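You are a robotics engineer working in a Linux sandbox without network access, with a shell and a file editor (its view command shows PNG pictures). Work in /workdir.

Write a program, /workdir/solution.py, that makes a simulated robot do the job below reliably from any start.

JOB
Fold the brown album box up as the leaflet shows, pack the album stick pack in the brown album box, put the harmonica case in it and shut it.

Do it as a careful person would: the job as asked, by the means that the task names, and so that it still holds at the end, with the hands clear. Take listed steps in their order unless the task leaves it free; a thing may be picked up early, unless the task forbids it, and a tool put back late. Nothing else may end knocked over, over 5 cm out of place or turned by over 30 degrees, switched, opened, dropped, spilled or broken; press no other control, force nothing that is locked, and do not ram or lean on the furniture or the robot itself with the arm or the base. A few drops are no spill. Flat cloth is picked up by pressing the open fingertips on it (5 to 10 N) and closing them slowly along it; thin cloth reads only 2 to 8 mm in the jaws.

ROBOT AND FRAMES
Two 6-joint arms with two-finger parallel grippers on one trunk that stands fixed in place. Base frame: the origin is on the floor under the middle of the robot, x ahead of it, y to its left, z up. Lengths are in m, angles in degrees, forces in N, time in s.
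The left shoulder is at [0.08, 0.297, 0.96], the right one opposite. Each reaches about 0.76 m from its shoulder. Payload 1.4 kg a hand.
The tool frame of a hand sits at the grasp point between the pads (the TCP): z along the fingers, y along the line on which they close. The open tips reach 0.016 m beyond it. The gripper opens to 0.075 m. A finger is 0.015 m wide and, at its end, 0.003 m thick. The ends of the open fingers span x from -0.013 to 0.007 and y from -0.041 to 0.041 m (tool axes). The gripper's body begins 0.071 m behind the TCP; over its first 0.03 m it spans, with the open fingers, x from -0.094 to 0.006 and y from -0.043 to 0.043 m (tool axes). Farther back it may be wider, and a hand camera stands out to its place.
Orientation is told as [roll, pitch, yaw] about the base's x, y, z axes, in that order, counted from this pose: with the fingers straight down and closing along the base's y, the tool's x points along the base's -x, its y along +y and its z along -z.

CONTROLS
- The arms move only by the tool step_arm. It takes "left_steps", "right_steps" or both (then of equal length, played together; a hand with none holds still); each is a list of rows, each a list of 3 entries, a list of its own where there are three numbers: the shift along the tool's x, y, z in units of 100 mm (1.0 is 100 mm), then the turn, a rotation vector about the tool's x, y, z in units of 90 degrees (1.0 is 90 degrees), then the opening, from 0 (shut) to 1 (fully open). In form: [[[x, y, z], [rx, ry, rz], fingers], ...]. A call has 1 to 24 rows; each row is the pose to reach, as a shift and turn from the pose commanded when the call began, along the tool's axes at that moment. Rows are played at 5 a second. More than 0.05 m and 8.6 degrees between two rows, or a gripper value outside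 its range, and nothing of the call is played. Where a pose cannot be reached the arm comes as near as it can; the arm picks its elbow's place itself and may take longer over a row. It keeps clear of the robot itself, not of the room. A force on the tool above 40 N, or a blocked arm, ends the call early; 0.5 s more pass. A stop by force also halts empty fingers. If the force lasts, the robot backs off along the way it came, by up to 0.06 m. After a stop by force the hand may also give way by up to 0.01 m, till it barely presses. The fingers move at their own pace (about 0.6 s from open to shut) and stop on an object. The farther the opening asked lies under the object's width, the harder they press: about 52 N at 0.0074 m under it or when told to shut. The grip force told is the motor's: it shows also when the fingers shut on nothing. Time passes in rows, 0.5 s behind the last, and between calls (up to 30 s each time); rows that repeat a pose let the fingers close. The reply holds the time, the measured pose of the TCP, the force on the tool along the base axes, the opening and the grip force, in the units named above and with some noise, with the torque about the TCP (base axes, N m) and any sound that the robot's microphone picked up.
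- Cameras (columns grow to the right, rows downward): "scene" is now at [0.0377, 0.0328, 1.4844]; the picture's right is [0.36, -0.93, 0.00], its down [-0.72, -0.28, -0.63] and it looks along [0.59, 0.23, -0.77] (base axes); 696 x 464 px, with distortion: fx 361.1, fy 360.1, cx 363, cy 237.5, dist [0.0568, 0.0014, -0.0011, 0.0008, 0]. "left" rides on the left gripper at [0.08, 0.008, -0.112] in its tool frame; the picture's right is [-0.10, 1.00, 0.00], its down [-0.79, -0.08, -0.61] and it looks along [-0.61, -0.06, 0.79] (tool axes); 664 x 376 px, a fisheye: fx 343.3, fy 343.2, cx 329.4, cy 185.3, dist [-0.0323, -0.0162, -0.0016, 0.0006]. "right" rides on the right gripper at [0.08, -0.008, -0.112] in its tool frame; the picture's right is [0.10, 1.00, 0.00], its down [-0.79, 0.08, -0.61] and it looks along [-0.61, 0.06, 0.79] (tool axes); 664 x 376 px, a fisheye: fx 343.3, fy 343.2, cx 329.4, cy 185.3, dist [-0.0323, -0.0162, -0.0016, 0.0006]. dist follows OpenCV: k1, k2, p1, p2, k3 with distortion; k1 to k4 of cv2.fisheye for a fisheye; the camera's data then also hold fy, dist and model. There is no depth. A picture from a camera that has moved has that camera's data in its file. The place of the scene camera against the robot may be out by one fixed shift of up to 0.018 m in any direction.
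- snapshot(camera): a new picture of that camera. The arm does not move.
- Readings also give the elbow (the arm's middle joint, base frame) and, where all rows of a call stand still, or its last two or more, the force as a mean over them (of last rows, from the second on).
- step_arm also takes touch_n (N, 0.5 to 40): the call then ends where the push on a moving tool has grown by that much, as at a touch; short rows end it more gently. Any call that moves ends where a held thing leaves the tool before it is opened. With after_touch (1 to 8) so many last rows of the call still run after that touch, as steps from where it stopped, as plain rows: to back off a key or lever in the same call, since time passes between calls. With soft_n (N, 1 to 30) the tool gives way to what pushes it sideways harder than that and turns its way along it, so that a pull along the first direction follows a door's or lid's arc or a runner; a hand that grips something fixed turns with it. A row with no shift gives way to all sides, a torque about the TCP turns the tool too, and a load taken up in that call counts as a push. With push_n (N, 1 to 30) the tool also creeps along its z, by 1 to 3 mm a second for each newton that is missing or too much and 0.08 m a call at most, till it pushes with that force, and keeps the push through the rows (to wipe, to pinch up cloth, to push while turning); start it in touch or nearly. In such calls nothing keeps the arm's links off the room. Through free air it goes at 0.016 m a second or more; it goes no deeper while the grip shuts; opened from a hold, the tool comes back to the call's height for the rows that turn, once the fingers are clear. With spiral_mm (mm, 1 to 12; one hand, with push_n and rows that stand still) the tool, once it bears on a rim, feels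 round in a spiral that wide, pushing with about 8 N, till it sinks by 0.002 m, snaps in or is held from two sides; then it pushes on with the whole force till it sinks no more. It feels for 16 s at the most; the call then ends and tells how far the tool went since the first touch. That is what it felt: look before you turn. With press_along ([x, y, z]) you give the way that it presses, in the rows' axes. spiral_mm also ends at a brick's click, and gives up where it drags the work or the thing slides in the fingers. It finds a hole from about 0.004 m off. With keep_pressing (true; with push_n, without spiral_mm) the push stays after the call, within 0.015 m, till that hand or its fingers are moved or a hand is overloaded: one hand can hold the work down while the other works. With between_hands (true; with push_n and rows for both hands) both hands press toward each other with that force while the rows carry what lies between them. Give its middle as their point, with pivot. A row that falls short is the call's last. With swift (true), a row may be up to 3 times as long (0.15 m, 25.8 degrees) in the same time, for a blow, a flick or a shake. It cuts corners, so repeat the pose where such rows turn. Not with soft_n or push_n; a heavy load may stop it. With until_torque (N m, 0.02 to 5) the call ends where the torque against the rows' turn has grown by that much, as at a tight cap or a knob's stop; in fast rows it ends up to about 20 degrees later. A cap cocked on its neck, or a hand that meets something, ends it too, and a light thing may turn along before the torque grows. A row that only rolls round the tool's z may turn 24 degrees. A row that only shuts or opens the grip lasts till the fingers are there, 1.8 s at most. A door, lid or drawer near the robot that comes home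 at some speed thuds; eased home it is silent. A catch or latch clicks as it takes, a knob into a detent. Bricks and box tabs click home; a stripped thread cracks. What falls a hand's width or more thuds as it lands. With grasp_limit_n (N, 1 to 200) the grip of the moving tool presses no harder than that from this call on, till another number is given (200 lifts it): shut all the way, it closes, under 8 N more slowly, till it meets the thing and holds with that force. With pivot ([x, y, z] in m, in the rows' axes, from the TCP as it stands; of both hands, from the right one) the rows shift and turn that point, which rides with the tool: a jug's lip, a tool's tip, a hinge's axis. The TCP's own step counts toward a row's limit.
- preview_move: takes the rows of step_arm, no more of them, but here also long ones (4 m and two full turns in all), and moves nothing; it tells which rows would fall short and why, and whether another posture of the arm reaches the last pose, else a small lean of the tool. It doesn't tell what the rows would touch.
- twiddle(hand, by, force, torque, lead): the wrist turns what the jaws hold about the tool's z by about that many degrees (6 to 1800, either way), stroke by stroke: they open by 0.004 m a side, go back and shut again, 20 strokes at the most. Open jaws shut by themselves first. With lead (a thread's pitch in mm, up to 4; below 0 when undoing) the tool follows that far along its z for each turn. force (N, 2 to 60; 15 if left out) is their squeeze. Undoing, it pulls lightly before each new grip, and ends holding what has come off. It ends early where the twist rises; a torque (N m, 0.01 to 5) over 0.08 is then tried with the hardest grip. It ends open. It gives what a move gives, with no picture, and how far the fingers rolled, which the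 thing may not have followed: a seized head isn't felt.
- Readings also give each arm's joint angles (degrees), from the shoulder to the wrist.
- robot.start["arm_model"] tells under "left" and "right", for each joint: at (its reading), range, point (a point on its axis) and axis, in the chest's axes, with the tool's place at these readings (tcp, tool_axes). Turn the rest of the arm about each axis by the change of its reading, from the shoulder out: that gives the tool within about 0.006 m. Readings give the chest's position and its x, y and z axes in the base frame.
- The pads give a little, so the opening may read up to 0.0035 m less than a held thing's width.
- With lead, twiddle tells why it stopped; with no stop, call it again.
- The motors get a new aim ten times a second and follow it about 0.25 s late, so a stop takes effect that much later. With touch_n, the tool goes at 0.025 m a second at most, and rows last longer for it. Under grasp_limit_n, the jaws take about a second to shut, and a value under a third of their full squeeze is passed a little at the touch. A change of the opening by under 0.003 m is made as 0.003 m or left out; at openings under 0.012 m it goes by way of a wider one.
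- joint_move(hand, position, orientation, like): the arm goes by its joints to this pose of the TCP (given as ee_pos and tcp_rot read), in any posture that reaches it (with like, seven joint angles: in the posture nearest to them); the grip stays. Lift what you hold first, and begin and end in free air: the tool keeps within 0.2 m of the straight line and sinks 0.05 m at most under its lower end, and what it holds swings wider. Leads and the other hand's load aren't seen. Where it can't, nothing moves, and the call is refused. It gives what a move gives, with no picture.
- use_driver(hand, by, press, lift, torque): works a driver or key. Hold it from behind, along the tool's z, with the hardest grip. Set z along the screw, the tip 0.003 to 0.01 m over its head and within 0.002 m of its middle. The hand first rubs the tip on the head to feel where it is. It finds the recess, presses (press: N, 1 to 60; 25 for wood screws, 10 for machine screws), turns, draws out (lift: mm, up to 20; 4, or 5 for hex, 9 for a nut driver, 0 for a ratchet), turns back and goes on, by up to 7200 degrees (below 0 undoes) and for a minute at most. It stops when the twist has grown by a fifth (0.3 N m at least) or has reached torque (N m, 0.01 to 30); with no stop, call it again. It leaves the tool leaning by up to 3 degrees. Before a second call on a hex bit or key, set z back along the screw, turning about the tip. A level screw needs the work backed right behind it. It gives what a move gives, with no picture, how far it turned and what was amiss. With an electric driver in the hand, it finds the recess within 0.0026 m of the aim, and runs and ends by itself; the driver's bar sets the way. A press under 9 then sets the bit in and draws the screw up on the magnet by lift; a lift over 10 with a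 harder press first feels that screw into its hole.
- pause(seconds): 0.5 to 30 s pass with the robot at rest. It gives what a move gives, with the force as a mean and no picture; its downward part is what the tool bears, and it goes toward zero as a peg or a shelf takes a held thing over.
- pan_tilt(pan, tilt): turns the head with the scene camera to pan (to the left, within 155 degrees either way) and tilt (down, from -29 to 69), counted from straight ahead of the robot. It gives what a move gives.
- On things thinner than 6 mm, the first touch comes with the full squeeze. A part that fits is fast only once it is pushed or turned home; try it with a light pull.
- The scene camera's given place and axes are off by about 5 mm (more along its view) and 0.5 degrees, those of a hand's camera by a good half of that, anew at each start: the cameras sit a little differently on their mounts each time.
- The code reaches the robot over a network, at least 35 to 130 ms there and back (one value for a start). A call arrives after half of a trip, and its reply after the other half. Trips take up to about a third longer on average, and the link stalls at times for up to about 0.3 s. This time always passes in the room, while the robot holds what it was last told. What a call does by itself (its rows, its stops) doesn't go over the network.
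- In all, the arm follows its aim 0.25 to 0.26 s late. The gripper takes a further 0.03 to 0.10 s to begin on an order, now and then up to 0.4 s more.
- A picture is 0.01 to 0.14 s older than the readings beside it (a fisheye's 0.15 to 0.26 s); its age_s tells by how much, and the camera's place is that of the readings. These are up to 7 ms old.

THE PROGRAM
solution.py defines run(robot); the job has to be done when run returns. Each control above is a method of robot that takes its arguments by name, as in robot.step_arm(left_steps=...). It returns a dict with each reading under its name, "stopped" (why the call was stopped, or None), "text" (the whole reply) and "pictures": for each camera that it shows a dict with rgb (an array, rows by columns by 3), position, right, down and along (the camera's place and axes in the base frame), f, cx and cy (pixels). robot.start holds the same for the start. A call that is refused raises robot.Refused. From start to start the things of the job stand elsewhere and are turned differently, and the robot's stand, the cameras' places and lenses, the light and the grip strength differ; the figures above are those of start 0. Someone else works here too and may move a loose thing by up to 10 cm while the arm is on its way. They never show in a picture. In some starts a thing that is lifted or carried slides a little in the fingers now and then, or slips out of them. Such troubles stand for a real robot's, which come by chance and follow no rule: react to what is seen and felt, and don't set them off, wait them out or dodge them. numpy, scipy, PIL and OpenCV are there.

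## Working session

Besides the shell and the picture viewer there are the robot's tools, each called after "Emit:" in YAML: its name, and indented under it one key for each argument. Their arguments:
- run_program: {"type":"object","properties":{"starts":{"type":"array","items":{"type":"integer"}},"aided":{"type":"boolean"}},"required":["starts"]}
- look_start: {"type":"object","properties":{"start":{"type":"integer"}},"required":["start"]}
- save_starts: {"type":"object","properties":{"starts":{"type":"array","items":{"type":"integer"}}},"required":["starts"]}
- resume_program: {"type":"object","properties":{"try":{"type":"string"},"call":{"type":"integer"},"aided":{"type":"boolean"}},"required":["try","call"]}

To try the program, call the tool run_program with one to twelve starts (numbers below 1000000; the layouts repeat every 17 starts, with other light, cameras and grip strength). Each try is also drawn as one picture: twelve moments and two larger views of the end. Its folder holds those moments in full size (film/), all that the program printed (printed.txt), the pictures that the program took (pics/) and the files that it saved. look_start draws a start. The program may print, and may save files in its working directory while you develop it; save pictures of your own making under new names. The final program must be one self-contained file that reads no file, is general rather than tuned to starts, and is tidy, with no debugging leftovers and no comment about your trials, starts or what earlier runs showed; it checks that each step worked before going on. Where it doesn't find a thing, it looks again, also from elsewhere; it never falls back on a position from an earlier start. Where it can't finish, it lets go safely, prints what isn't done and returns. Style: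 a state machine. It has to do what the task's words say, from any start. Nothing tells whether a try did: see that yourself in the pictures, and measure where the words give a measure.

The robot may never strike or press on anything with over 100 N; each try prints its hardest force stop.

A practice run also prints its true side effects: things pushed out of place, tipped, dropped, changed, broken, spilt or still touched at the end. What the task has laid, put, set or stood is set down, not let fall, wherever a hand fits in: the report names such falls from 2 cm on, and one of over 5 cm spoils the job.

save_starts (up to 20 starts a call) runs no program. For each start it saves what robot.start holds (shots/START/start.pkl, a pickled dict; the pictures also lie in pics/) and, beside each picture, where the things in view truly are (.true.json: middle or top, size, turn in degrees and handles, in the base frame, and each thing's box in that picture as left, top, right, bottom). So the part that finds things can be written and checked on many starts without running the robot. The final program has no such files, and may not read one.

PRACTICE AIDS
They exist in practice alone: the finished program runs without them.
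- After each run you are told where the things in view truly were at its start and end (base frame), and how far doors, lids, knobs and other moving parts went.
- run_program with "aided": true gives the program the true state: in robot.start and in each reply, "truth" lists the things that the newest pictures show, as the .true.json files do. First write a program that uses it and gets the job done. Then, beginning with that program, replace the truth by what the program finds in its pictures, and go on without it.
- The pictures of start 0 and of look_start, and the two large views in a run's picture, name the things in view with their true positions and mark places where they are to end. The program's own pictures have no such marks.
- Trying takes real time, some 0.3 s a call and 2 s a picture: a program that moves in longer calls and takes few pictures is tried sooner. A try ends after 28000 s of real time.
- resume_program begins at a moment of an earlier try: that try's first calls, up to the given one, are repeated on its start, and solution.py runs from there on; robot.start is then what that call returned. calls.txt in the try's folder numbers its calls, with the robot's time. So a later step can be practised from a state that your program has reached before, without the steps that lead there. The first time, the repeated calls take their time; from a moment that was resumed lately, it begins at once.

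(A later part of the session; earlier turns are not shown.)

Emit:
resume_program:
  try: "055_start0"
  call: 277
  aided: true

```text
start 0: the program ran to its end; ended at 706 s after 50 calls; force stops 2, the hardest at 40 N; side effects: merch box inner is still touched; merch box right side is still touched; picture: runs/057_start0/film.png
truly, at the start (base frame, m): brown album box middle [0.436, 0.229, 0.741], turned 41.0 degrees; album stick pack middle [0.543, -0.026, 0.749], turned 178.0 degrees; brown album box inside top [0.435, 0.23, 0.743], turned 41.0 degrees; harmonica case middle [0.638, 0.041, 0.751], turned -84.0 degrees; brown album box left back ear middle [0.275, 0.23, 0.741], turned to 0.0 degrees (shut 90.0, open 0.0); brown album box back wall middle [0.366, 0.309, 0.741], turned to -0.0 degrees (shut 90.0, open 0.0); brown album box left lid wing middle [0.214, 0.316, 0.741], turned to 0.0 degrees (shut 90.0, open 0.0); brown album box left side middle [0.344, 0.15, 0.741], turned to 0.0 degrees (shut 90.0, open 0.0); brown album box lid middle [0.3, 0.386, 0.741], turned to 0.0 degrees (shut 90.0, open 0.0); brown album box right back ear middle [0.458, 0.388, 0.741], turned to 0.0 degrees (shut 90.0, open 0.0); brown album box lid flap middle [0.237, 0.459, 0.741], turned to 0.0 degrees (shut 90.0, open 0.0); brown album box left front ear middle [0.415, 0.069, 0.741], turned to -0.0 degrees (shut 90.0, open 0.0); brown album box right lid wing middle [0.382, 0.461, 0.741], turned to 0.0 degrees (shut 90.0, open 0.0); brown album box front wall middle [0.505, 0.149, 0.741], turned to -0.0 degrees (shut 90.0, open 0.0); brown album box right side middle [0.527, 0.308, 0.741], turned to 0.0 degrees (shut 90.0, open 0.0);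 brown album box wall top middle [0.524, 0.128, 0.741], turned to -0.0 degrees (shut 90.0, open 0.0)
truly, at the end (base frame, m): brown album box middle [0.402, 0.17, 0.741], turned 23.0 degrees; album stick pack middle [0.543, -0.026, 0.749], turned 178.0 degrees; brown album box inside top [0.402, 0.172, 0.743], turned 23.0 degrees; harmonica case middle [0.638, 0.041, 0.751], turned -84.0 degrees; brown album box wall top middle [0.433, 0.097, 0.79], turned to 96.4 degrees (shut 90.0, open 0.0); brown album box inner wall middle [0.423, 0.122, 0.787], turned to 2.5 degrees (shut 90.0, open 0.0); brown album box right back ear middle [0.435, 0.27, 0.766], turned to 88.0 degrees (shut 90.0, open 0.0); brown album box front wall middle [0.434, 0.094, 0.766], turned to 88.2 degrees (shut 90.0, open 0.0); brown album box right side middle [0.491, 0.208, 0.766], turned to 90.5 degrees (shut 90.0, open 0.0); brown album box left front ear middle [0.37, 0.073, 0.766], turned to 90.7 degrees (shut 90.0, open 0.0); brown album box right front ear middle [0.495, 0.124, 0.766], turned to 89.5 degrees (shut 90.0, open 0.0); brown album box left side middle [0.313, 0.133, 0.766], turned to 90.0 degrees (shut 90.0, open 0.0); brown album box back wall middle [0.361, 0.268, 0.745], turned to 9.4 degrees (shut 90.0, open 0.0); brown album box right lid wing middle [0.424, 0.406, 0.762], turned to 1.4 degrees (shut 90.0, open 0.0); brown album box left back ear middle [0.309, 0.216, 0.766], turned to 90.6 degrees (shut 90.0, open 0.0); brown album box lid middle [0.323, 0.36, 0.761], turned to -0.5 degrees (shut 90.0, open 0.0)
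truly, parts that move: brown album box left back ear turns from 90 (shut) to 0 (open) degrees: 0 at the start, -24.4 to 161.4 on the way, 90.6 at the end; brown album box back wall turns from 90 (shut) to 0 (open) degrees: -0 at the start, -0.6 to 27.7 on the way, 9.4 at the end; brown album box left lid wing turns from 90 (shut) to 0 (open) degrees: 0 at the start, 0 to 0.2 on the way, 0.2 at the end; brown album box left side turns from 90 (shut) to 0 (open) degrees: 0 at the start, 0 to 146.6 on the way, 90 at the end; brown album box lid turns from 90 (shut) to 0 (open) degrees: 0 at the start, -0.5 to 2.4 on the way, -0.5 at the end; brown album box right back ear turns from 90 (shut) to 0 (open) degrees: 0 at the start, -13.1 to 153 on the way, 88 at the end; brown album box lid flap turns from 90 (shut) to 0 (open) degrees: 0 at the start, 0 to 0 on the way, 0 at the end; brown album box left front ear turns from 90 (shut) to 0 (open) degrees: -0 at the start, -24.1 to 155.6 on the way, 90.7 at the end
```

```bash
cd /workdir/dev; FROM='roll' ./last
```

```text
#### 057_start0
293 roll R B(-3,84) A(-3,84) th-15 w0 g35 front=87 box(401,170,22)
294 roll R B(-11,84) A(-11,84) th-15 w0 g35 front=90 feL=90 feR=90
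295 roll R B(-22,78) A(-22,78) th-15 w0 g35 feL=92 inner=12 top=24
296 roll R B(-37,73) A(-26,70) th-15 w11 feR=94 sR=90 top=44
297 roll R B(-53,64) A(-5,50) th-16 w50 feL=94 top=63
298 roll R B(-55,63) A(-8,49) th-16 w50
299 roll R B(-57,62) A(-9,49) th-16 w50
300 roll R B(-54,59) A(-9,49) th-13 w47 inner=10 top=68
301 roll R B(-53,58) A(-10,49) th-12 w44
302 roll R B(-51,57) A(-11,48) th-12 w41 top=71
303 roll R B(-52,55) A(-11,48) th-11 w41
304 roll R B(-50,54) A(-10,48) th-9 w41 top=73
305 roll R B(-49,53) A(-10,48) th-8 w38
306 roll R B(-47,53) A(-11,48) th-8 w36 top=76
307 roll R B(-45,51) A(-12,47) th-7 w33 inner=8
308 roll R B(-43,50) A(-10,48) th-3 w33 top=80
309 roll R B(-42,49) A(-11,47) th-3 w30 g2
310 roll R B(-42,48) A(-12,47) th-3 w30 g2
311 roll R B(-39,47) A(-11,46) th-2 w28 g3 top=83
312 roll R B(-41,47) A(-10,47) th-0 w31
313 roll R B(-39,46) A(-11,46) th1 w28 g3 top=86
314 roll R B(-37,45) A(-11,46) th1 w26 g4 inner=6
315 roll R B(-34,44) A(-11,44) th2 w24 g4 top=88
316 roll R B(-33,45) A(-7,45) th1 w27
317 roll R B(-35,45) A(-8,46) th1 w27
318 roll R B(-36,45) A(-11,45) th1 w24 g3
319 roll R B(-33,41) A(-11,41) th2 w22 g4
320 lock R B(-23,48) A(-8,48) th-1 w15 g4 inner=3.2 top=86.8
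-- limit 8 22
321 lock R B(-21,50) A(-6,50) th-1 w15 inner=3.2 top=85.9
322 lock R B(-12,50) A(-12,50) th-1 w0 front=88 feR=90 inner=2.8 top=85.8
323 lock R B(-13,46) A(-13,46) th-1 w0 feL=93 inner=2.8 sL=90 top=96.5
324 lock R B(-14,45) A(-14,45) th-1 w0 inner=2.8 top=97.1
325 lock R B(-14,45) A(-14,45) th-1 w0 inner=2.8 top=97.4
326 lock R B(-13,45) A(-13,45) th-1 w0 inner=2.8 top=97.3
327 lock R B(-27,46) A(-12,46) th-1 w15 inner=2.5 top=96.4
   g 0.5 0.0151
EXIT
```

```bash
cd /workdir/dev; python3 - <<'E'
from ed import *
cut('55_strokes.py','    OVER = (','    def __init__','''    OVER = ((2, 83, -15, 0, 2, 0), (-11, 83, -15, 0, 3, 0), (-23, 79, -15, 0, 5.5, 2), (-31, 74, -15, 10, 5, 3.5))
    ASTRIDE = ((-33, 73, -15, 68, 4.5, 3.5), (-34, 72, -31, 68, 4.5, 3.5), (-38, 68, -31, 47, 4.5, 4.5))
    DOWN = ((-43, 57, -21, 48, 3.5, 6), (-43, 48, -13, 46, 3.5, 7), (-39, 40, -8, 40, 3.5, 9), (-32, 31, -3, 33, 3, 10),
            (-30, 18, 0, 30, 3, 10), (-27, 7, 0, 27, 3, 8))

''')
edit('55_strokes.py',("(self.OVER[2], self.OVER[-1], self.DOWN[-1])","(self.OVER[2], self.DOWN[1], self.DOWN[-1])"))
cut('55_strokes.py','    def roll(self','    def lock(self','''    def roll(self, arm):
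        """Takes the inner wall over the ears and down, leaning harder wherever it holds back."""
        arm.lead = np.zeros(3)
        for out, up, tilt, gap, inward, press in self.OVER:
            for extra in range(4):
                arm.glide(self.station(out, up, tilt, gap, inward + extra, press), speed=0.04)
                if self.measure(arm, -arm.width * 500 - 1.5)[0] < out + 7:
                    break
        for station in self.ASTRIDE:
            arm.glide(self.station(*station), dwell=2, spin=20)
        for out, up, tilt, gap, inward, press in self.DOWN:
            for extra in range(4):
                arm.glide(self.station(out, up, tilt, gap - 2 * extra, inward, press + 3 * extra), speed=0.04)
                if self.measure(arm, -arm.width * 500 - 1.5)[1] < up + 7:
                    break

''')
edit('70_job.py',("roller.roll(arm, Roller.OVER + Roller.DOWN)","roller.roll(arm)"))
E
./mk.sh o.py st.py x1.py
```

```text
(no output)
```

Emit:
resume_program:
  try: "055_start0"
  call: 277
  aided: true

```text
start 0: the program ran to its end; ended at 730 s after 62 calls; force stops 0; side effects: merch box front is still touched; merch box inner is still touched; merch box right side is still touched; picture: runs/058_start0/film.png
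truly, at the start (base frame, m): brown album box middle [0.436, 0.229, 0.741], turned 41.0 degrees; album stick pack middle [0.543, -0.026, 0.749], turned 178.0 degrees; brown album box inside top [0.435, 0.23, 0.743], turned 41.0 degrees; harmonica case middle [0.638, 0.041, 0.751], turned -84.0 degrees; brown album box left back ear middle [0.275, 0.23, 0.741], turned to 0.0 degrees (shut 90.0, open 0.0); brown album box back wall middle [0.366, 0.309, 0.741], turned to -0.0 degrees (shut 90.0, open 0.0); brown album box left lid wing middle [0.214, 0.316, 0.741], turned to 0.0 degrees (shut 90.0, open 0.0); brown album box left side middle [0.344, 0.15, 0.741], turned to 0.0 degrees (shut 90.0, open 0.0); brown album box lid middle [0.3, 0.386, 0.741], turned to 0.0 degrees (shut 90.0, open 0.0); brown album box right back ear middle [0.458, 0.388, 0.741], turned to 0.0 degrees (shut 90.0, open 0.0); brown album box lid flap middle [0.237, 0.459, 0.741], turned to 0.0 degrees (shut 90.0, open 0.0); brown album box left front ear middle [0.415, 0.069, 0.741], turned to -0.0 degrees (shut 90.0, open 0.0); brown album box right lid wing middle [0.382, 0.461, 0.741], turned to 0.0 degrees (shut 90.0, open 0.0); brown album box front wall middle [0.505, 0.149, 0.741], turned to -0.0 degrees (shut 90.0, open 0.0); brown album box right side middle [0.527, 0.308, 0.741], turned to 0.0 degrees (shut 90.0, open 0.0); brown album box wall top middle [0.524, 0.128, 0.741], turned to -0.0 degrees (shut 90.0, open 0.0)
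truly, at the end (base frame, m): brown album box middle [0.407, 0.173, 0.741], turned 23.0 degrees; album stick pack middle [0.543, -0.026, 0.749], turned 178.0 degrees; brown album box inside top [0.406, 0.175, 0.743], turned 23.0 degrees; harmonica case middle [0.638, 0.041, 0.751], turned -84.0 degrees; brown album box inner wall middle [0.435, 0.107, 0.769], turned to 97.2 degrees (shut 90.0, open 0.0); brown album box front wall middle [0.439, 0.098, 0.766], turned to 89.1 degrees (shut 90.0, open 0.0); brown album box wall top middle [0.438, 0.1, 0.792], turned to 73.8 degrees (shut 90.0, open 0.0); brown album box right back ear middle [0.439, 0.273, 0.765], turned to 87.9 degrees (shut 90.0, open 0.0); brown album box left front ear middle [0.375, 0.074, 0.767], turned to 89.5 degrees (shut 90.0, open 0.0); brown album box right side middle [0.495, 0.211, 0.766], turned to 91.0 degrees (shut 90.0, open 0.0); brown album box right front ear middle [0.499, 0.127, 0.765], turned to 89.6 degrees (shut 90.0, open 0.0); brown album box left side middle [0.317, 0.135, 0.766], turned to 88.3 degrees (shut 90.0, open 0.0); brown album box back wall middle [0.366, 0.271, 0.745], turned to 9.2 degrees (shut 90.0, open 0.0); brown album box right lid wing middle [0.427, 0.409, 0.761], turned to 1.4 degrees (shut 90.0, open 0.0); brown album box left back ear middle [0.312, 0.218, 0.767], turned to 90.6 degrees (shut 90.0, open 0.0); brown album box lid middle [0.327, 0.363, 0.76], turned to -1.0 degrees (shut 90.0, open 0.0)
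truly, parts that move: brown album box left back ear turns from 90 (shut) to 0 (open) degrees: 0 at the start, 0 to 90.6 on the way, 90.6 at the end; brown album box back wall turns from 90 (shut) to 0 (open) degrees: -0 at the start, -0 to 28.7 on the way, 9.2 at the end; brown album box left lid wing turns from 90 (shut) to 0 (open) degrees: 0 at the start, 0 to 0.2 on the way, 0.2 at the end; brown album box left side turns from 90 (shut) to 0 (open) degrees: 0 at the start, 0 to 90.4 on the way, 88.3 at the end; brown album box lid turns from 90 (shut) to 0 (open) degrees: 0 at the start, -1 to 1.3 on the way, -1 at the end; brown album box right back ear turns from 90 (shut) to 0 (open) degrees: 0 at the start, 0 to 88 on the way, 87.9 at the end; brown album box lid flap turns from 90 (shut) to 0 (open) degrees: 0 at the start, 0 to 0 on the way, 0 at the end; brown album box left front ear turns from 90 (shut) to 0 (open) degrees: -0 at the start, -0 to 93.7 on the way, 89.5 at the end
```

```bash
cd /workdir/dev; FROM='roll' ./last
```

```text
#### 058_start0
293 roll R B(-2,86) A(-2,86) th-16 w0 g35 front=87 feR=90 top=6 box(405,170,23)
294 roll R B(-11,85) A(-11,85) th-15 w0 g35 front=90 feL=90 top=10
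295 roll R B(-24,79) A(-24,79) th-15 w0 g35 inner=13 top=25
296 roll R B(-38,73) A(-29,70) th-15 w9 feL=93 feR=93 top=44
297 roll R B(-43,70) A(23,50) th-17 w68 top=52
298 roll R B(-42,71) A(15,34) th-32 w68 inner=10
299 roll R B(-40,65) A(-0,40) th-31 w47 top=58
300 roll R B(-45,51) A(-1,35) th-20 w47 top=78
301 roll R B(-51,39) A(-5,29) th-13 w47 sL=90 top=94
302 roll R B(-44,34) A(-4,28) th-8 w40 feR=90 inner=15 top=98
303 roll R B(-37,30) A(-3,29) th-3 w34 feL=91 inner=30 STOP left-tool
304 roll R B(-37,31) A(-3,30) th-3 w34 STOP left-tool
305 roll R B(-37,23) A(-6,22) th-2 w31 g4 inner=39
306 roll R B(-33,7) A(-5,7) th1 w28 g3 inner=57
307 roll R B(-30,1) A(-3,1) th-1 w27 front=89 inner=69 top=90 box(405,172,22) STOP left-tool
308 roll R B(-32,-1) A(-5,-1) th-1 w27
309 lock R B(-29,2) A(-2,1) th-2 w26 inner=78.8 top=81.8 STOP left-tool
310 lock R B(-19,1) A(-4,0) th-1 w15 inner=108.4 top=69.7 box(406,176,23) STOP left-tool
311 lock R B(-23,1) A(-8,0) th-2 w15 inner=108.2 top=69.8
-- limit 8 22
312 lock R B(-19,20) A(-4,19) th-1 w15 inner=108.1 top=69.9
313 lock R B(-14,21) A(-4,21) th-1 w10 g10 inner=108.8 top=69.6
314 lock R B(-15,19) A(-5,19) th-1 w10 g10 inner=108.8 top=69.6
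315 lock R B(-15,19) A(-5,19) th-1 w10 g10 inner=108.8 top=69.6
316 lock R B(-15,19) A(-5,18) th-1 w10 g11 inner=108.8 top=69.6
317 lock R B(-14,19) A(-5,19) th-1 w10 g10 inner=108.8 top=69.6
318 lock R B(-15,4) A(-1,4) th0 w14 inner=108.8 top=69.6
   g 0.0 0.0145
-- limit 12 22
319 lock R B(-20,19) A(-5,18) th-0 w14 inner=108.7 top=69.6
320 lock R B(-14,19) A(-4,19) th-1 w10 g12 inner=108.9 top=69.5
321 lock R B(-16,18) A(-6,17) th-1 w10 g12 inner=108.9 top=69.5
322 lock R B(-16,17) A(-6,17) th-1 w10 g12 inner=109.0 top=69.5
323 lock R B(-16,16) A(-6,16) th-1 w10 g12 inner=109.0 top=69.5
324 lock R B(-14,18) A(-4,18) th-1 w10 g12 inner=109.1 top=69.5
325 lock R B(-15,8) A(-0,8) th-0 w14 inner=109.0 top=69.5
   g 0.0 0.0145
-- limit 18 25
326 lock R B(-20,21) A(-6,20) th-1 w14 inner=108.9 top=69.6
327 lock R B(-13,20) A(-4,20) th-0 w9 g32 inner=110.5 top=69.5
328 lock R B(-15,16) A(-6,16) th-1 w9 g33 inner=110.5 top=69.6
329 lock R B(-15,16) A(-7,16) th-1 w9 g33 inner=110.4 top=69.6
330 lock R B(-16,16) A(-7,16) th-1 w9 g33 inner=110.4 top=69.7
331 lock R B(-12,19) A(-4,19) th-1 w9 g33 inner=110.3 top=69.7
332 lock R B(-17,16) A(-2,16) th-1 w15 inner=96.3 top=74.4 box(408,175,23)
   g 1.0 0.0149
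-- limit 12 32
333 lock R B(-19,22) A(-4,22) th-0 w15 inner=95.8 top=74.4
334 lock R B(-14,23) A(-1,22) th-0 w13 g8 inner=99.0 top=72.9 box(407,172,23)
335 lock R B(-15,16) A(-3,16) th-1 w12 g8 inner=102.7 top=71.1 box(407,173,23)
336 lock R B(-15,16) A(-3,16) th-1 w12 g8 inner=102.9 top=71.0
337 lock R B(-15,15) A(-3,14) th-1 w12 g8 inner=103.1 top=70.9
338 lock R B(-15,17) A(-2,16) th-1 w12 g8 inner=103.3 top=70.8
339 lock R B(-17,12) A(-2,12) th-0 w15 inner=97.2 top=73.8
   g 1.3 0.0153
EXIT
```

```bash
cd /workdir/dev; ls; wc -l src/*.py dbg.py x1.py o.py; ls /workdir; cat mk.sh; cat last
```

```text
base0.py
base1.py
cal1.py
cal2.py
cal3.py
ck.py
dbg.py
e1.py
e2.py
e3.py
e4.py
e5.py
e6.py
ed.py
embed.py
f1.py
f1t.py
f2.py
f3.py
fing.py
fl
geo.py
last
lay.py
lg
lib.py
maps.py
mk.sh
mock.py
mockall.sh
mont.py
o.py
old
pinch.py
r1.py
r2.py
r3.py
r4.py
r5.py
scans
src
st.py
t.py
t_col.py
t_col2.py
t_col3.py
t_col4.py
t_item.py
t_scan.py
tools.py
vis.py
x1.py
x2.py
xp.py
   170 src/10_geom.py
   147 src/20_card.py
   286 src/30_est.py
   194 src/35_find.py
   201 src/40_arm.py
   224 src/50_strokes.py
   274 src/55_strokes.py
   167 src/60_plan.py
   148 src/65_bench.py
   334 src/70_job.py
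   141 dbg.py
    15 x1.py
     1 o.py
  2302 total
dev
pics
runs
shots
solution.py
start0
#!/bin/bash
# mk.sh [extra files]: library + dbg + extras -> solution.py and dev/lib.py
cd /workdir/dev; cat src/[1-7]*.py dbg.py > lib.py; cat lib.py "$@" > ../solution.py; python3 -m py_compile ../solution.py; rm -rf ../__pycache__
#!/bin/bash
# last [grep -E pattern]: logs of the newest run number
cd /workdir/runs; n=${R:-$(ls -d [0-9]* | tail -1 | cut -d_ -f1)}
for d in ${n}_*; do echo "#### $d"; grep -vE '^[0-9]+ travel [LR] w[0-9]+( g[0-9]+)?$' $d/log.txt | sed -n "/${FROM:-.}/,\$p" | grep -E "${1:-.}" | cut -c1-${W:-150} | head -${N:-200}; done
```

```bash
cd /workdir/dev; cat src/55_strokes.py
```

```text
class Pitcher(WallHolder):
    """Holds a side wall and pitches the box, so that its front comes off the table."""

    WAYS = (("side L", "side R"), (28, 48), (1, -1), range(0, 25, 5))

    @property
    def outline(self):
        return [self.pose(0, WIDE, 55), self.pose(0, press=14), self.pose(Roller.PITCH)]

    @property
    def duet(self):
        return [self.pose(Roller.PITCH)] * 2 + [self.pose(0, press=14)] * 3


class Roller(Straddle):
    """Pushes the front wall up and rolls its inner wall over the ears and down into the box."""

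    PITCH = 30
    WAYS = ((0, 35, -35), (1, -1), range(-25, 26, 5))
    # The inner fingertip's place, the hand's tilt, the gap, the push inward and the push down.
    OVER = ((2, 83, -15, 0, 2, 0), (-11, 83, -15, 0, 3, 0), (-23, 79, -15, 0, 5.5, 2), (-31, 74, -15, 10, 5, 3.5))
    ASTRIDE = ((-33, 73, -15, 68, 4.5, 3.5), (-34, 72, -31, 68, 4.5, 3.5), (-38, 68, -31, 47, 4.5, 4.5))
    DOWN = ((-43, 57, -21, 48, 3.5, 6), (-43, 48, -13, 46, 3.5, 7), (-39, 40, -8, 40, 3.5, 9), (-32, 31, -3, 33, 3, 10),
            (-30, 18, 0, 30, 3, 10), (-27, 7, 0, 27, 3, 8))

    def __init__(self, frames, along, flip, lean):
        super().__init__(frames, "front", along, flip, lean)
        self.cost += abs(along) / 10

    @property
    def outline(self):
        return [self.vantage()] + self.duet

    @property
    def duet(self):
        return [self.tip((80, 100), -35), self.tip((-10, 165), -20)] + [
            self.station(*station) for station in (self.OVER[2], self.DOWN[1], self.DOWN[-1])]

    def vantage(self):
        return self.pose((10, 120), 0, 0, WIDE)

    def tip(self, place, tilt, gap=0, **loads):
        return self.pose(place, -gap / 2 - 1.5, tilt, gap, **loads)

    def station(self, out, up, tilt, gap, inward, press):
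        return self.tip((out, up), tilt, gap, inward=inward, press=press)

    @staticmethod
    def crease_at(pitch):
        return polar(2 * HALF_Y, pitch) - (2 * HALF_Y, 0)

    def behind(self, front, slope, along, pitch):
        """The place behind the inner wall when the front wall and itself have these slopes."""
        wall = polar(48.9, front) + polar(6.5, front + 0.25 * (slope - front))
        return self.crease_at(pitch) + wall + polar(along, slope) + polar(3, slope - 90)

    def raise_wall(self, arm, holder, hold):
        """Gets behind the front while the other hand pitches the box, and stands it up as the box comes level."""
        rig, taken = arm.rig, holder.here().at
        holder.glide(*[hold.pose(p, press=1) for p in np.linspace(0, self.PITCH, 6)], spin=25)
        start = self.crease_at(self.PITCH) + polar(107, self.PITCH - 2) - polar(30, 65)
        middle = self.behind(65, 70, 28, self.PITCH)
        arm.glide(self.tip(start + (45, 50), -35), self.tip(start + (16, 0), -35))
        for pose in (self.tip((start + middle) / 2 + 5, -35, inward=0.2), self.tip(middle, -30, inward=0.4),
                     self.tip(self.behind(78, 86, 30, self.PITCH), -20, inward=0.7)):
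            rig.follow({arm: pose}, 0.008, speed=0.04)
        pitches = np.linspace(self.PITCH, 0, 16)[1:]
        rig.move({arm: [self.tip(self.behind(78, 86, 30, p), -20, inward=1) for p in pitches],
                  holder: [hold.pose(p, press=1) for p in pitches]}, speed=0.2)
        holder.glide(hold.pose(0, press=14))
        self.origin = self.origin + (holder.here().at - taken) * (1, 1, 0)

    def roll(self, arm):
        """Takes the inner wall over the ears and down, leaning harder wherever it holds back."""
        arm.lead = np.zeros(3)
        for out, up, tilt, gap, inward, press in self.OVER:
            for extra in range(4):
                arm.glide(self.station(out, up, tilt, gap, inward + extra, press), speed=0.04)
                if self.measure(arm, -arm.width * 500 - 1.5)[0] < out + 7:
                    break
        for station in self.ASTRIDE:
            arm.glide(self.station(*station), dwell=2, spin=20)
        for out, up, tilt, gap, inward, press in self.DOWN:
            for extra in range(4):
                arm.glide(self.station(out, up, tilt, gap - 2 * extra, inward, press + 3 * extra), speed=0.04)
                if self.measure(arm, -arm.width * 500 - 1.5)[1] < up + 7:
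                    break

    def lock(self, arm):
        """Pinches the two walls together and lets go little by little, so that the tabs find their slots."""
        for gaps in ((21, 18, 15, 12, 9, 6, 3, 6, 9, 12), (6, 3, 6, 9, 12)):
            for gap in gaps:
                arm.glide(self.pose((1.5, 4), max(gap, 9) / 2, 0, max(gap, 9), press=4, inward=3 * (gap > 9),
                                    squeeze=max(9 - gap, 0)), dwell=3)
        arm.glide(self.pose((-6, 7), 0, 0, 32), dwell=2)
        arm.glide(self.pose((-6, 75), 0, 0, 32))


class Clicker:
    """Presses on the top of the front wall with both fingertips."""

    WAYS = ((90, 270), (0, 10, 20))

    def __init__(self, frames, heading, lean):
        self.at, self.R = on_card(frames, 0, 3 - HALF_Y, WALL + 4), frames[0][0] @ facing(heading, lean)
        self.cost = lean / 5

    @property
    def outline(self):
        return [self.pose(70), self.pose(press=16)]

    def pose(self, up=0, press=0):
        return Pose(self.at + EZ * up / 1000, self.R, FULL_OPEN, TIP + EX * 0.005 * (self.cost > 0), -EZ * press)

    def press(self, arm):
        """Presses harder and harder till both tabs are heard to click."""
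        arm.glide(self.pose(10))
        for press in (4, 10, 16, 20):
            arm.glide(self.pose(press=press), speed=0.02, dwell=2)
            if arm.rig.clicks >= 2:
                break
        arm.glide(self.pose(press=1), self.pose(70))


class Packer:
    """Holds an item by its long sides; the hand may lean along the item."""

    WAYS = ((0, 180), range(-20, 45, 5))

    def __init__(self, frames, item, turn, lean):
        self.item, self.lean, self.cost = item, lean, abs(lean) / 10
        self.berth = Footing(on_card(frames, item.berth, 0, 0), bearing(frames[0][0][:, 1]) + turn)

    @property
    def outline(self):
        return [self.pose(self.berth, 70, WIDE), self.pose(self.berth, THICK)]

    def pose(self, footing, up, spare=0, press=0, shut=False):
        """The fingertips are at the item when that stands `up` mm over this footing."""
        return Pose(footing.place + EZ * (up + 7) / 1000, facing(footing.turn, self.lean),
                    min(self.item.size[1] + spare / 1000, FULL_OPEN), push=-EZ * press, aim=0 if shut else None)

    def holds(self, arm):
        return abs(arm.width - self.item.size[1]) < 0.006

    def take(self, arm):
        footing = self.item.footing
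        arm.glide(self.pose(footing, 35, 20), self.pose(footing, 0, 20), speed=0.05)
        arm.glide(self.pose(footing, 0, 3), dwell=1)
        arm.glide(self.pose(footing, 0, shut=True), dwell=8, grasp_limit_n=25)
        return self.holds(arm)

    def carry(self, arm, obstacles):
        """Takes the item to its berth, no higher than need be; tells whether it got there."""
        ends = (self.item.footing, self.berth)
        places = np.linspace(ends[0].place, ends[1].place, 16)
        turns = np.linspace(*[wrap(end.turn - bearing(end.place - ROOT[arm.hand])) for end in ends], 16)
        near = np.linalg.norm((places[:, None] - obstacles)[..., :2], axis=-1) < 0.085
        ups = ndimage.maximum_filter1d(np.where(near, obstacles[:, 2] - TABLE, 0).max(1) * 1000 + 13, 3)
        way = [self.pose(Footing(place, turn + bearing(place - ROOT[arm.hand])), up, shut=True)
               for place, turn, up in zip(places, turns, ups)]
        for part in (way[:1], way[1:8], way[8:], [self.pose(self.berth, 14, shut=True)]):
            arm.glide(*part, speed=0.1)
            if not self.holds(arm):
                return False
        arm.glide(self.pose(self.berth, THICK, press=3, shut=True), speed=0.02)
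        return True

    def release(self, arm):
        here = arm.here().but(width=min(self.item.size[1] + 0.014, FULL_OPEN))
        arm.glide(here, dwell=3, grasp_limit_n=200)
        arm.glide(here.but(at=(*here.at[:2], TABLE + 0.08)))


class Puller:
    """Draws an item nearer with the shut fingertips pressed on its top."""

    WAYS = [(lean, roll) for lean in range(0, 64, 7) for roll in (0, 90, -90) if roll or lean < 45]

    def __init__(self, hand, item, lean, roll):
        self.hand, self.item, self.lean, self.roll = hand, item, lean, roll

    def pose(self, place, up=0, press=0, pull=(0, 0, 0)):
        R = facing(bearing(place - ROOT[self.hand]), self.lean, self.roll)
        return Pose((*place[:2], TABLE + self.item.size[2] + up / 1000), R, 0,
                    TIP - np.sign(R[2].round(2)) * (0.005, 0.003, 0), pull - EZ * press)

    def draw(self, arm, goal):
        start = self.item.footing.place
        arm.glide(self.pose(start, 35), self.pose(start, 10))
        arm.glide(self.pose(start, press=4), speed=0.02)
        arm.glide(*[self.pose(at, press=4, pull=unit(goal - start) * 1.5) for at in np.linspace(start, goal, 6)],
                  speed=0.05)
        arm.glide(self.pose(goal), self.pose(goal, 50))


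class Closer(Straddle):
    """Gets under the end of the lid, lifts it and brings it over."""

    AJAR = 155
    WAYS = ((1, -1), range(-25, 26, 5))

    def __init__(self, frames, flip, lean):
        super().__init__(frames, "back", 0, flip, lean)

    @property
    def outline(self):
        return [self.tip((245, 60), -50), self.tip((228, 3), -50)] + [self.on_lid(t) for t in (30, 60, 90, 135, 180)]

    @property
    def duet(self):
        return [self.on_lid(135), self.on_lid(self.AJAR + 11, 4)]

    def tip(self, place, tilt, gap=0, **loads):
        return self.pose(place, -gap / 2 - 3, tilt, gap, **loads)

    @staticmethod
    def lid_at(total, along):
        """A point of the lid's outer face when the back wall and the lid together are folded by `total`."""
        return polar(48.9, min(90, 0.85 * total)) + polar(along, total) + polar(THICK / 2, total - 90)

    def on_lid(self, total, inward=0, press=0):
        along = np.interp(total, (0, 25, 60, 90, 120), (146, 143, 128, 90, 52))
        under, force = np.interp(total, (0, 25, 60), (5, 6, 0)), np.interp(total, (0, 30, 90, 120), (0.5, 1, 1.5, 3))
        return self.tip(self.lid_at(total, along) + polar(under, total - 90), np.interp(total, (30, 90), (-50, -33)),
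                        np.interp(total, (105, 135), (0, 60)), inward=force * sin(total) + (total < 25) + inward,
                        press=press - force * cos(total))

    def sweep(self, arm):
        arm.glide(self.tip((245, 40), -50), self.tip((232, 12), -50))
        arm.glide(self.tip((228, 3), -50, press=2), self.tip((197, 3), -50, press=1, inward=1.5), speed=0.02)
        for part in ((10, 20, 30, 45, 60), (75, 90, 105, 120, 135)):
            arm.glide(*[self.on_lid(total) for total in part], speed=0.06)


class Tucker(Straddle):
    """Holds the box down while the lid comes over, and then tucks the flap in."""

    WAYS = Closer.WAYS

    def __init__(self, frames, flip, lean):
        super().__init__(frames, "front", 0, flip, lean)

    @property
    def outline(self):
        return [self.pose((-3, 110), 0, -40, 0), self.hold(press=12), self.aside(), self.on_flap(Closer.AJAR, 45, 34)]

    @property
    def duet(self):
        return [self.hold(press=12), self.pose((-23, 58), -1.5, -45, 0, inward=4)]

    def hold(self, up=0, press=0):
        return self.pose((-3, 50 + up), 0, -40, 0, press=press)

    def aside(self):
        return self.pose((70, 100), 0, -45, 0)

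    def on_flap(self, total, flap, along, inward=0):
        out, up = Closer.lid_at(total, 153.1) + polar(along, total + flap) + polar(THICK / 2, total + flap - 90)
        return self.pose((-out - 2 * HALF_Y, up), -1.5, -45, 0, inward=inward)

    def tuck(self, arm, closer, lid, total):
        """Bends the flap in and goes down with it till its edge is behind the front wall."""
        rig = arm.rig
        arm.glide(self.on_flap(total, 30, 45), self.on_flap(total, 45, 34), speed=0.04)
        for flap, along, force in ((60, 32, 0.8), (80, 30, 2.3), (100, 28, 3.5)):
            rig.follow({arm: self.on_flap(total, flap, along, force), closer: lid.on_lid(lid.AJAR, force)})
        for lower, up in ((0, 86), (4, 76), (8, 66), (11, 58)):
            rig.follow({arm: self.pose((-23, up), -1.5, -45, 0, inward=4), closer: lid.on_lid(lid.AJAR + lower, 4)})
        arm.lead, closer.lead = np.zeros(3), np.zeros(3)
        rig.move({arm: [self.pose((15, 65), 0, -45, 0)], closer: [lid.on_lid(168, press=2)]}, speed=0.05)
        arm.glide(self.pose((100, 130), 0, -45, 0))
```

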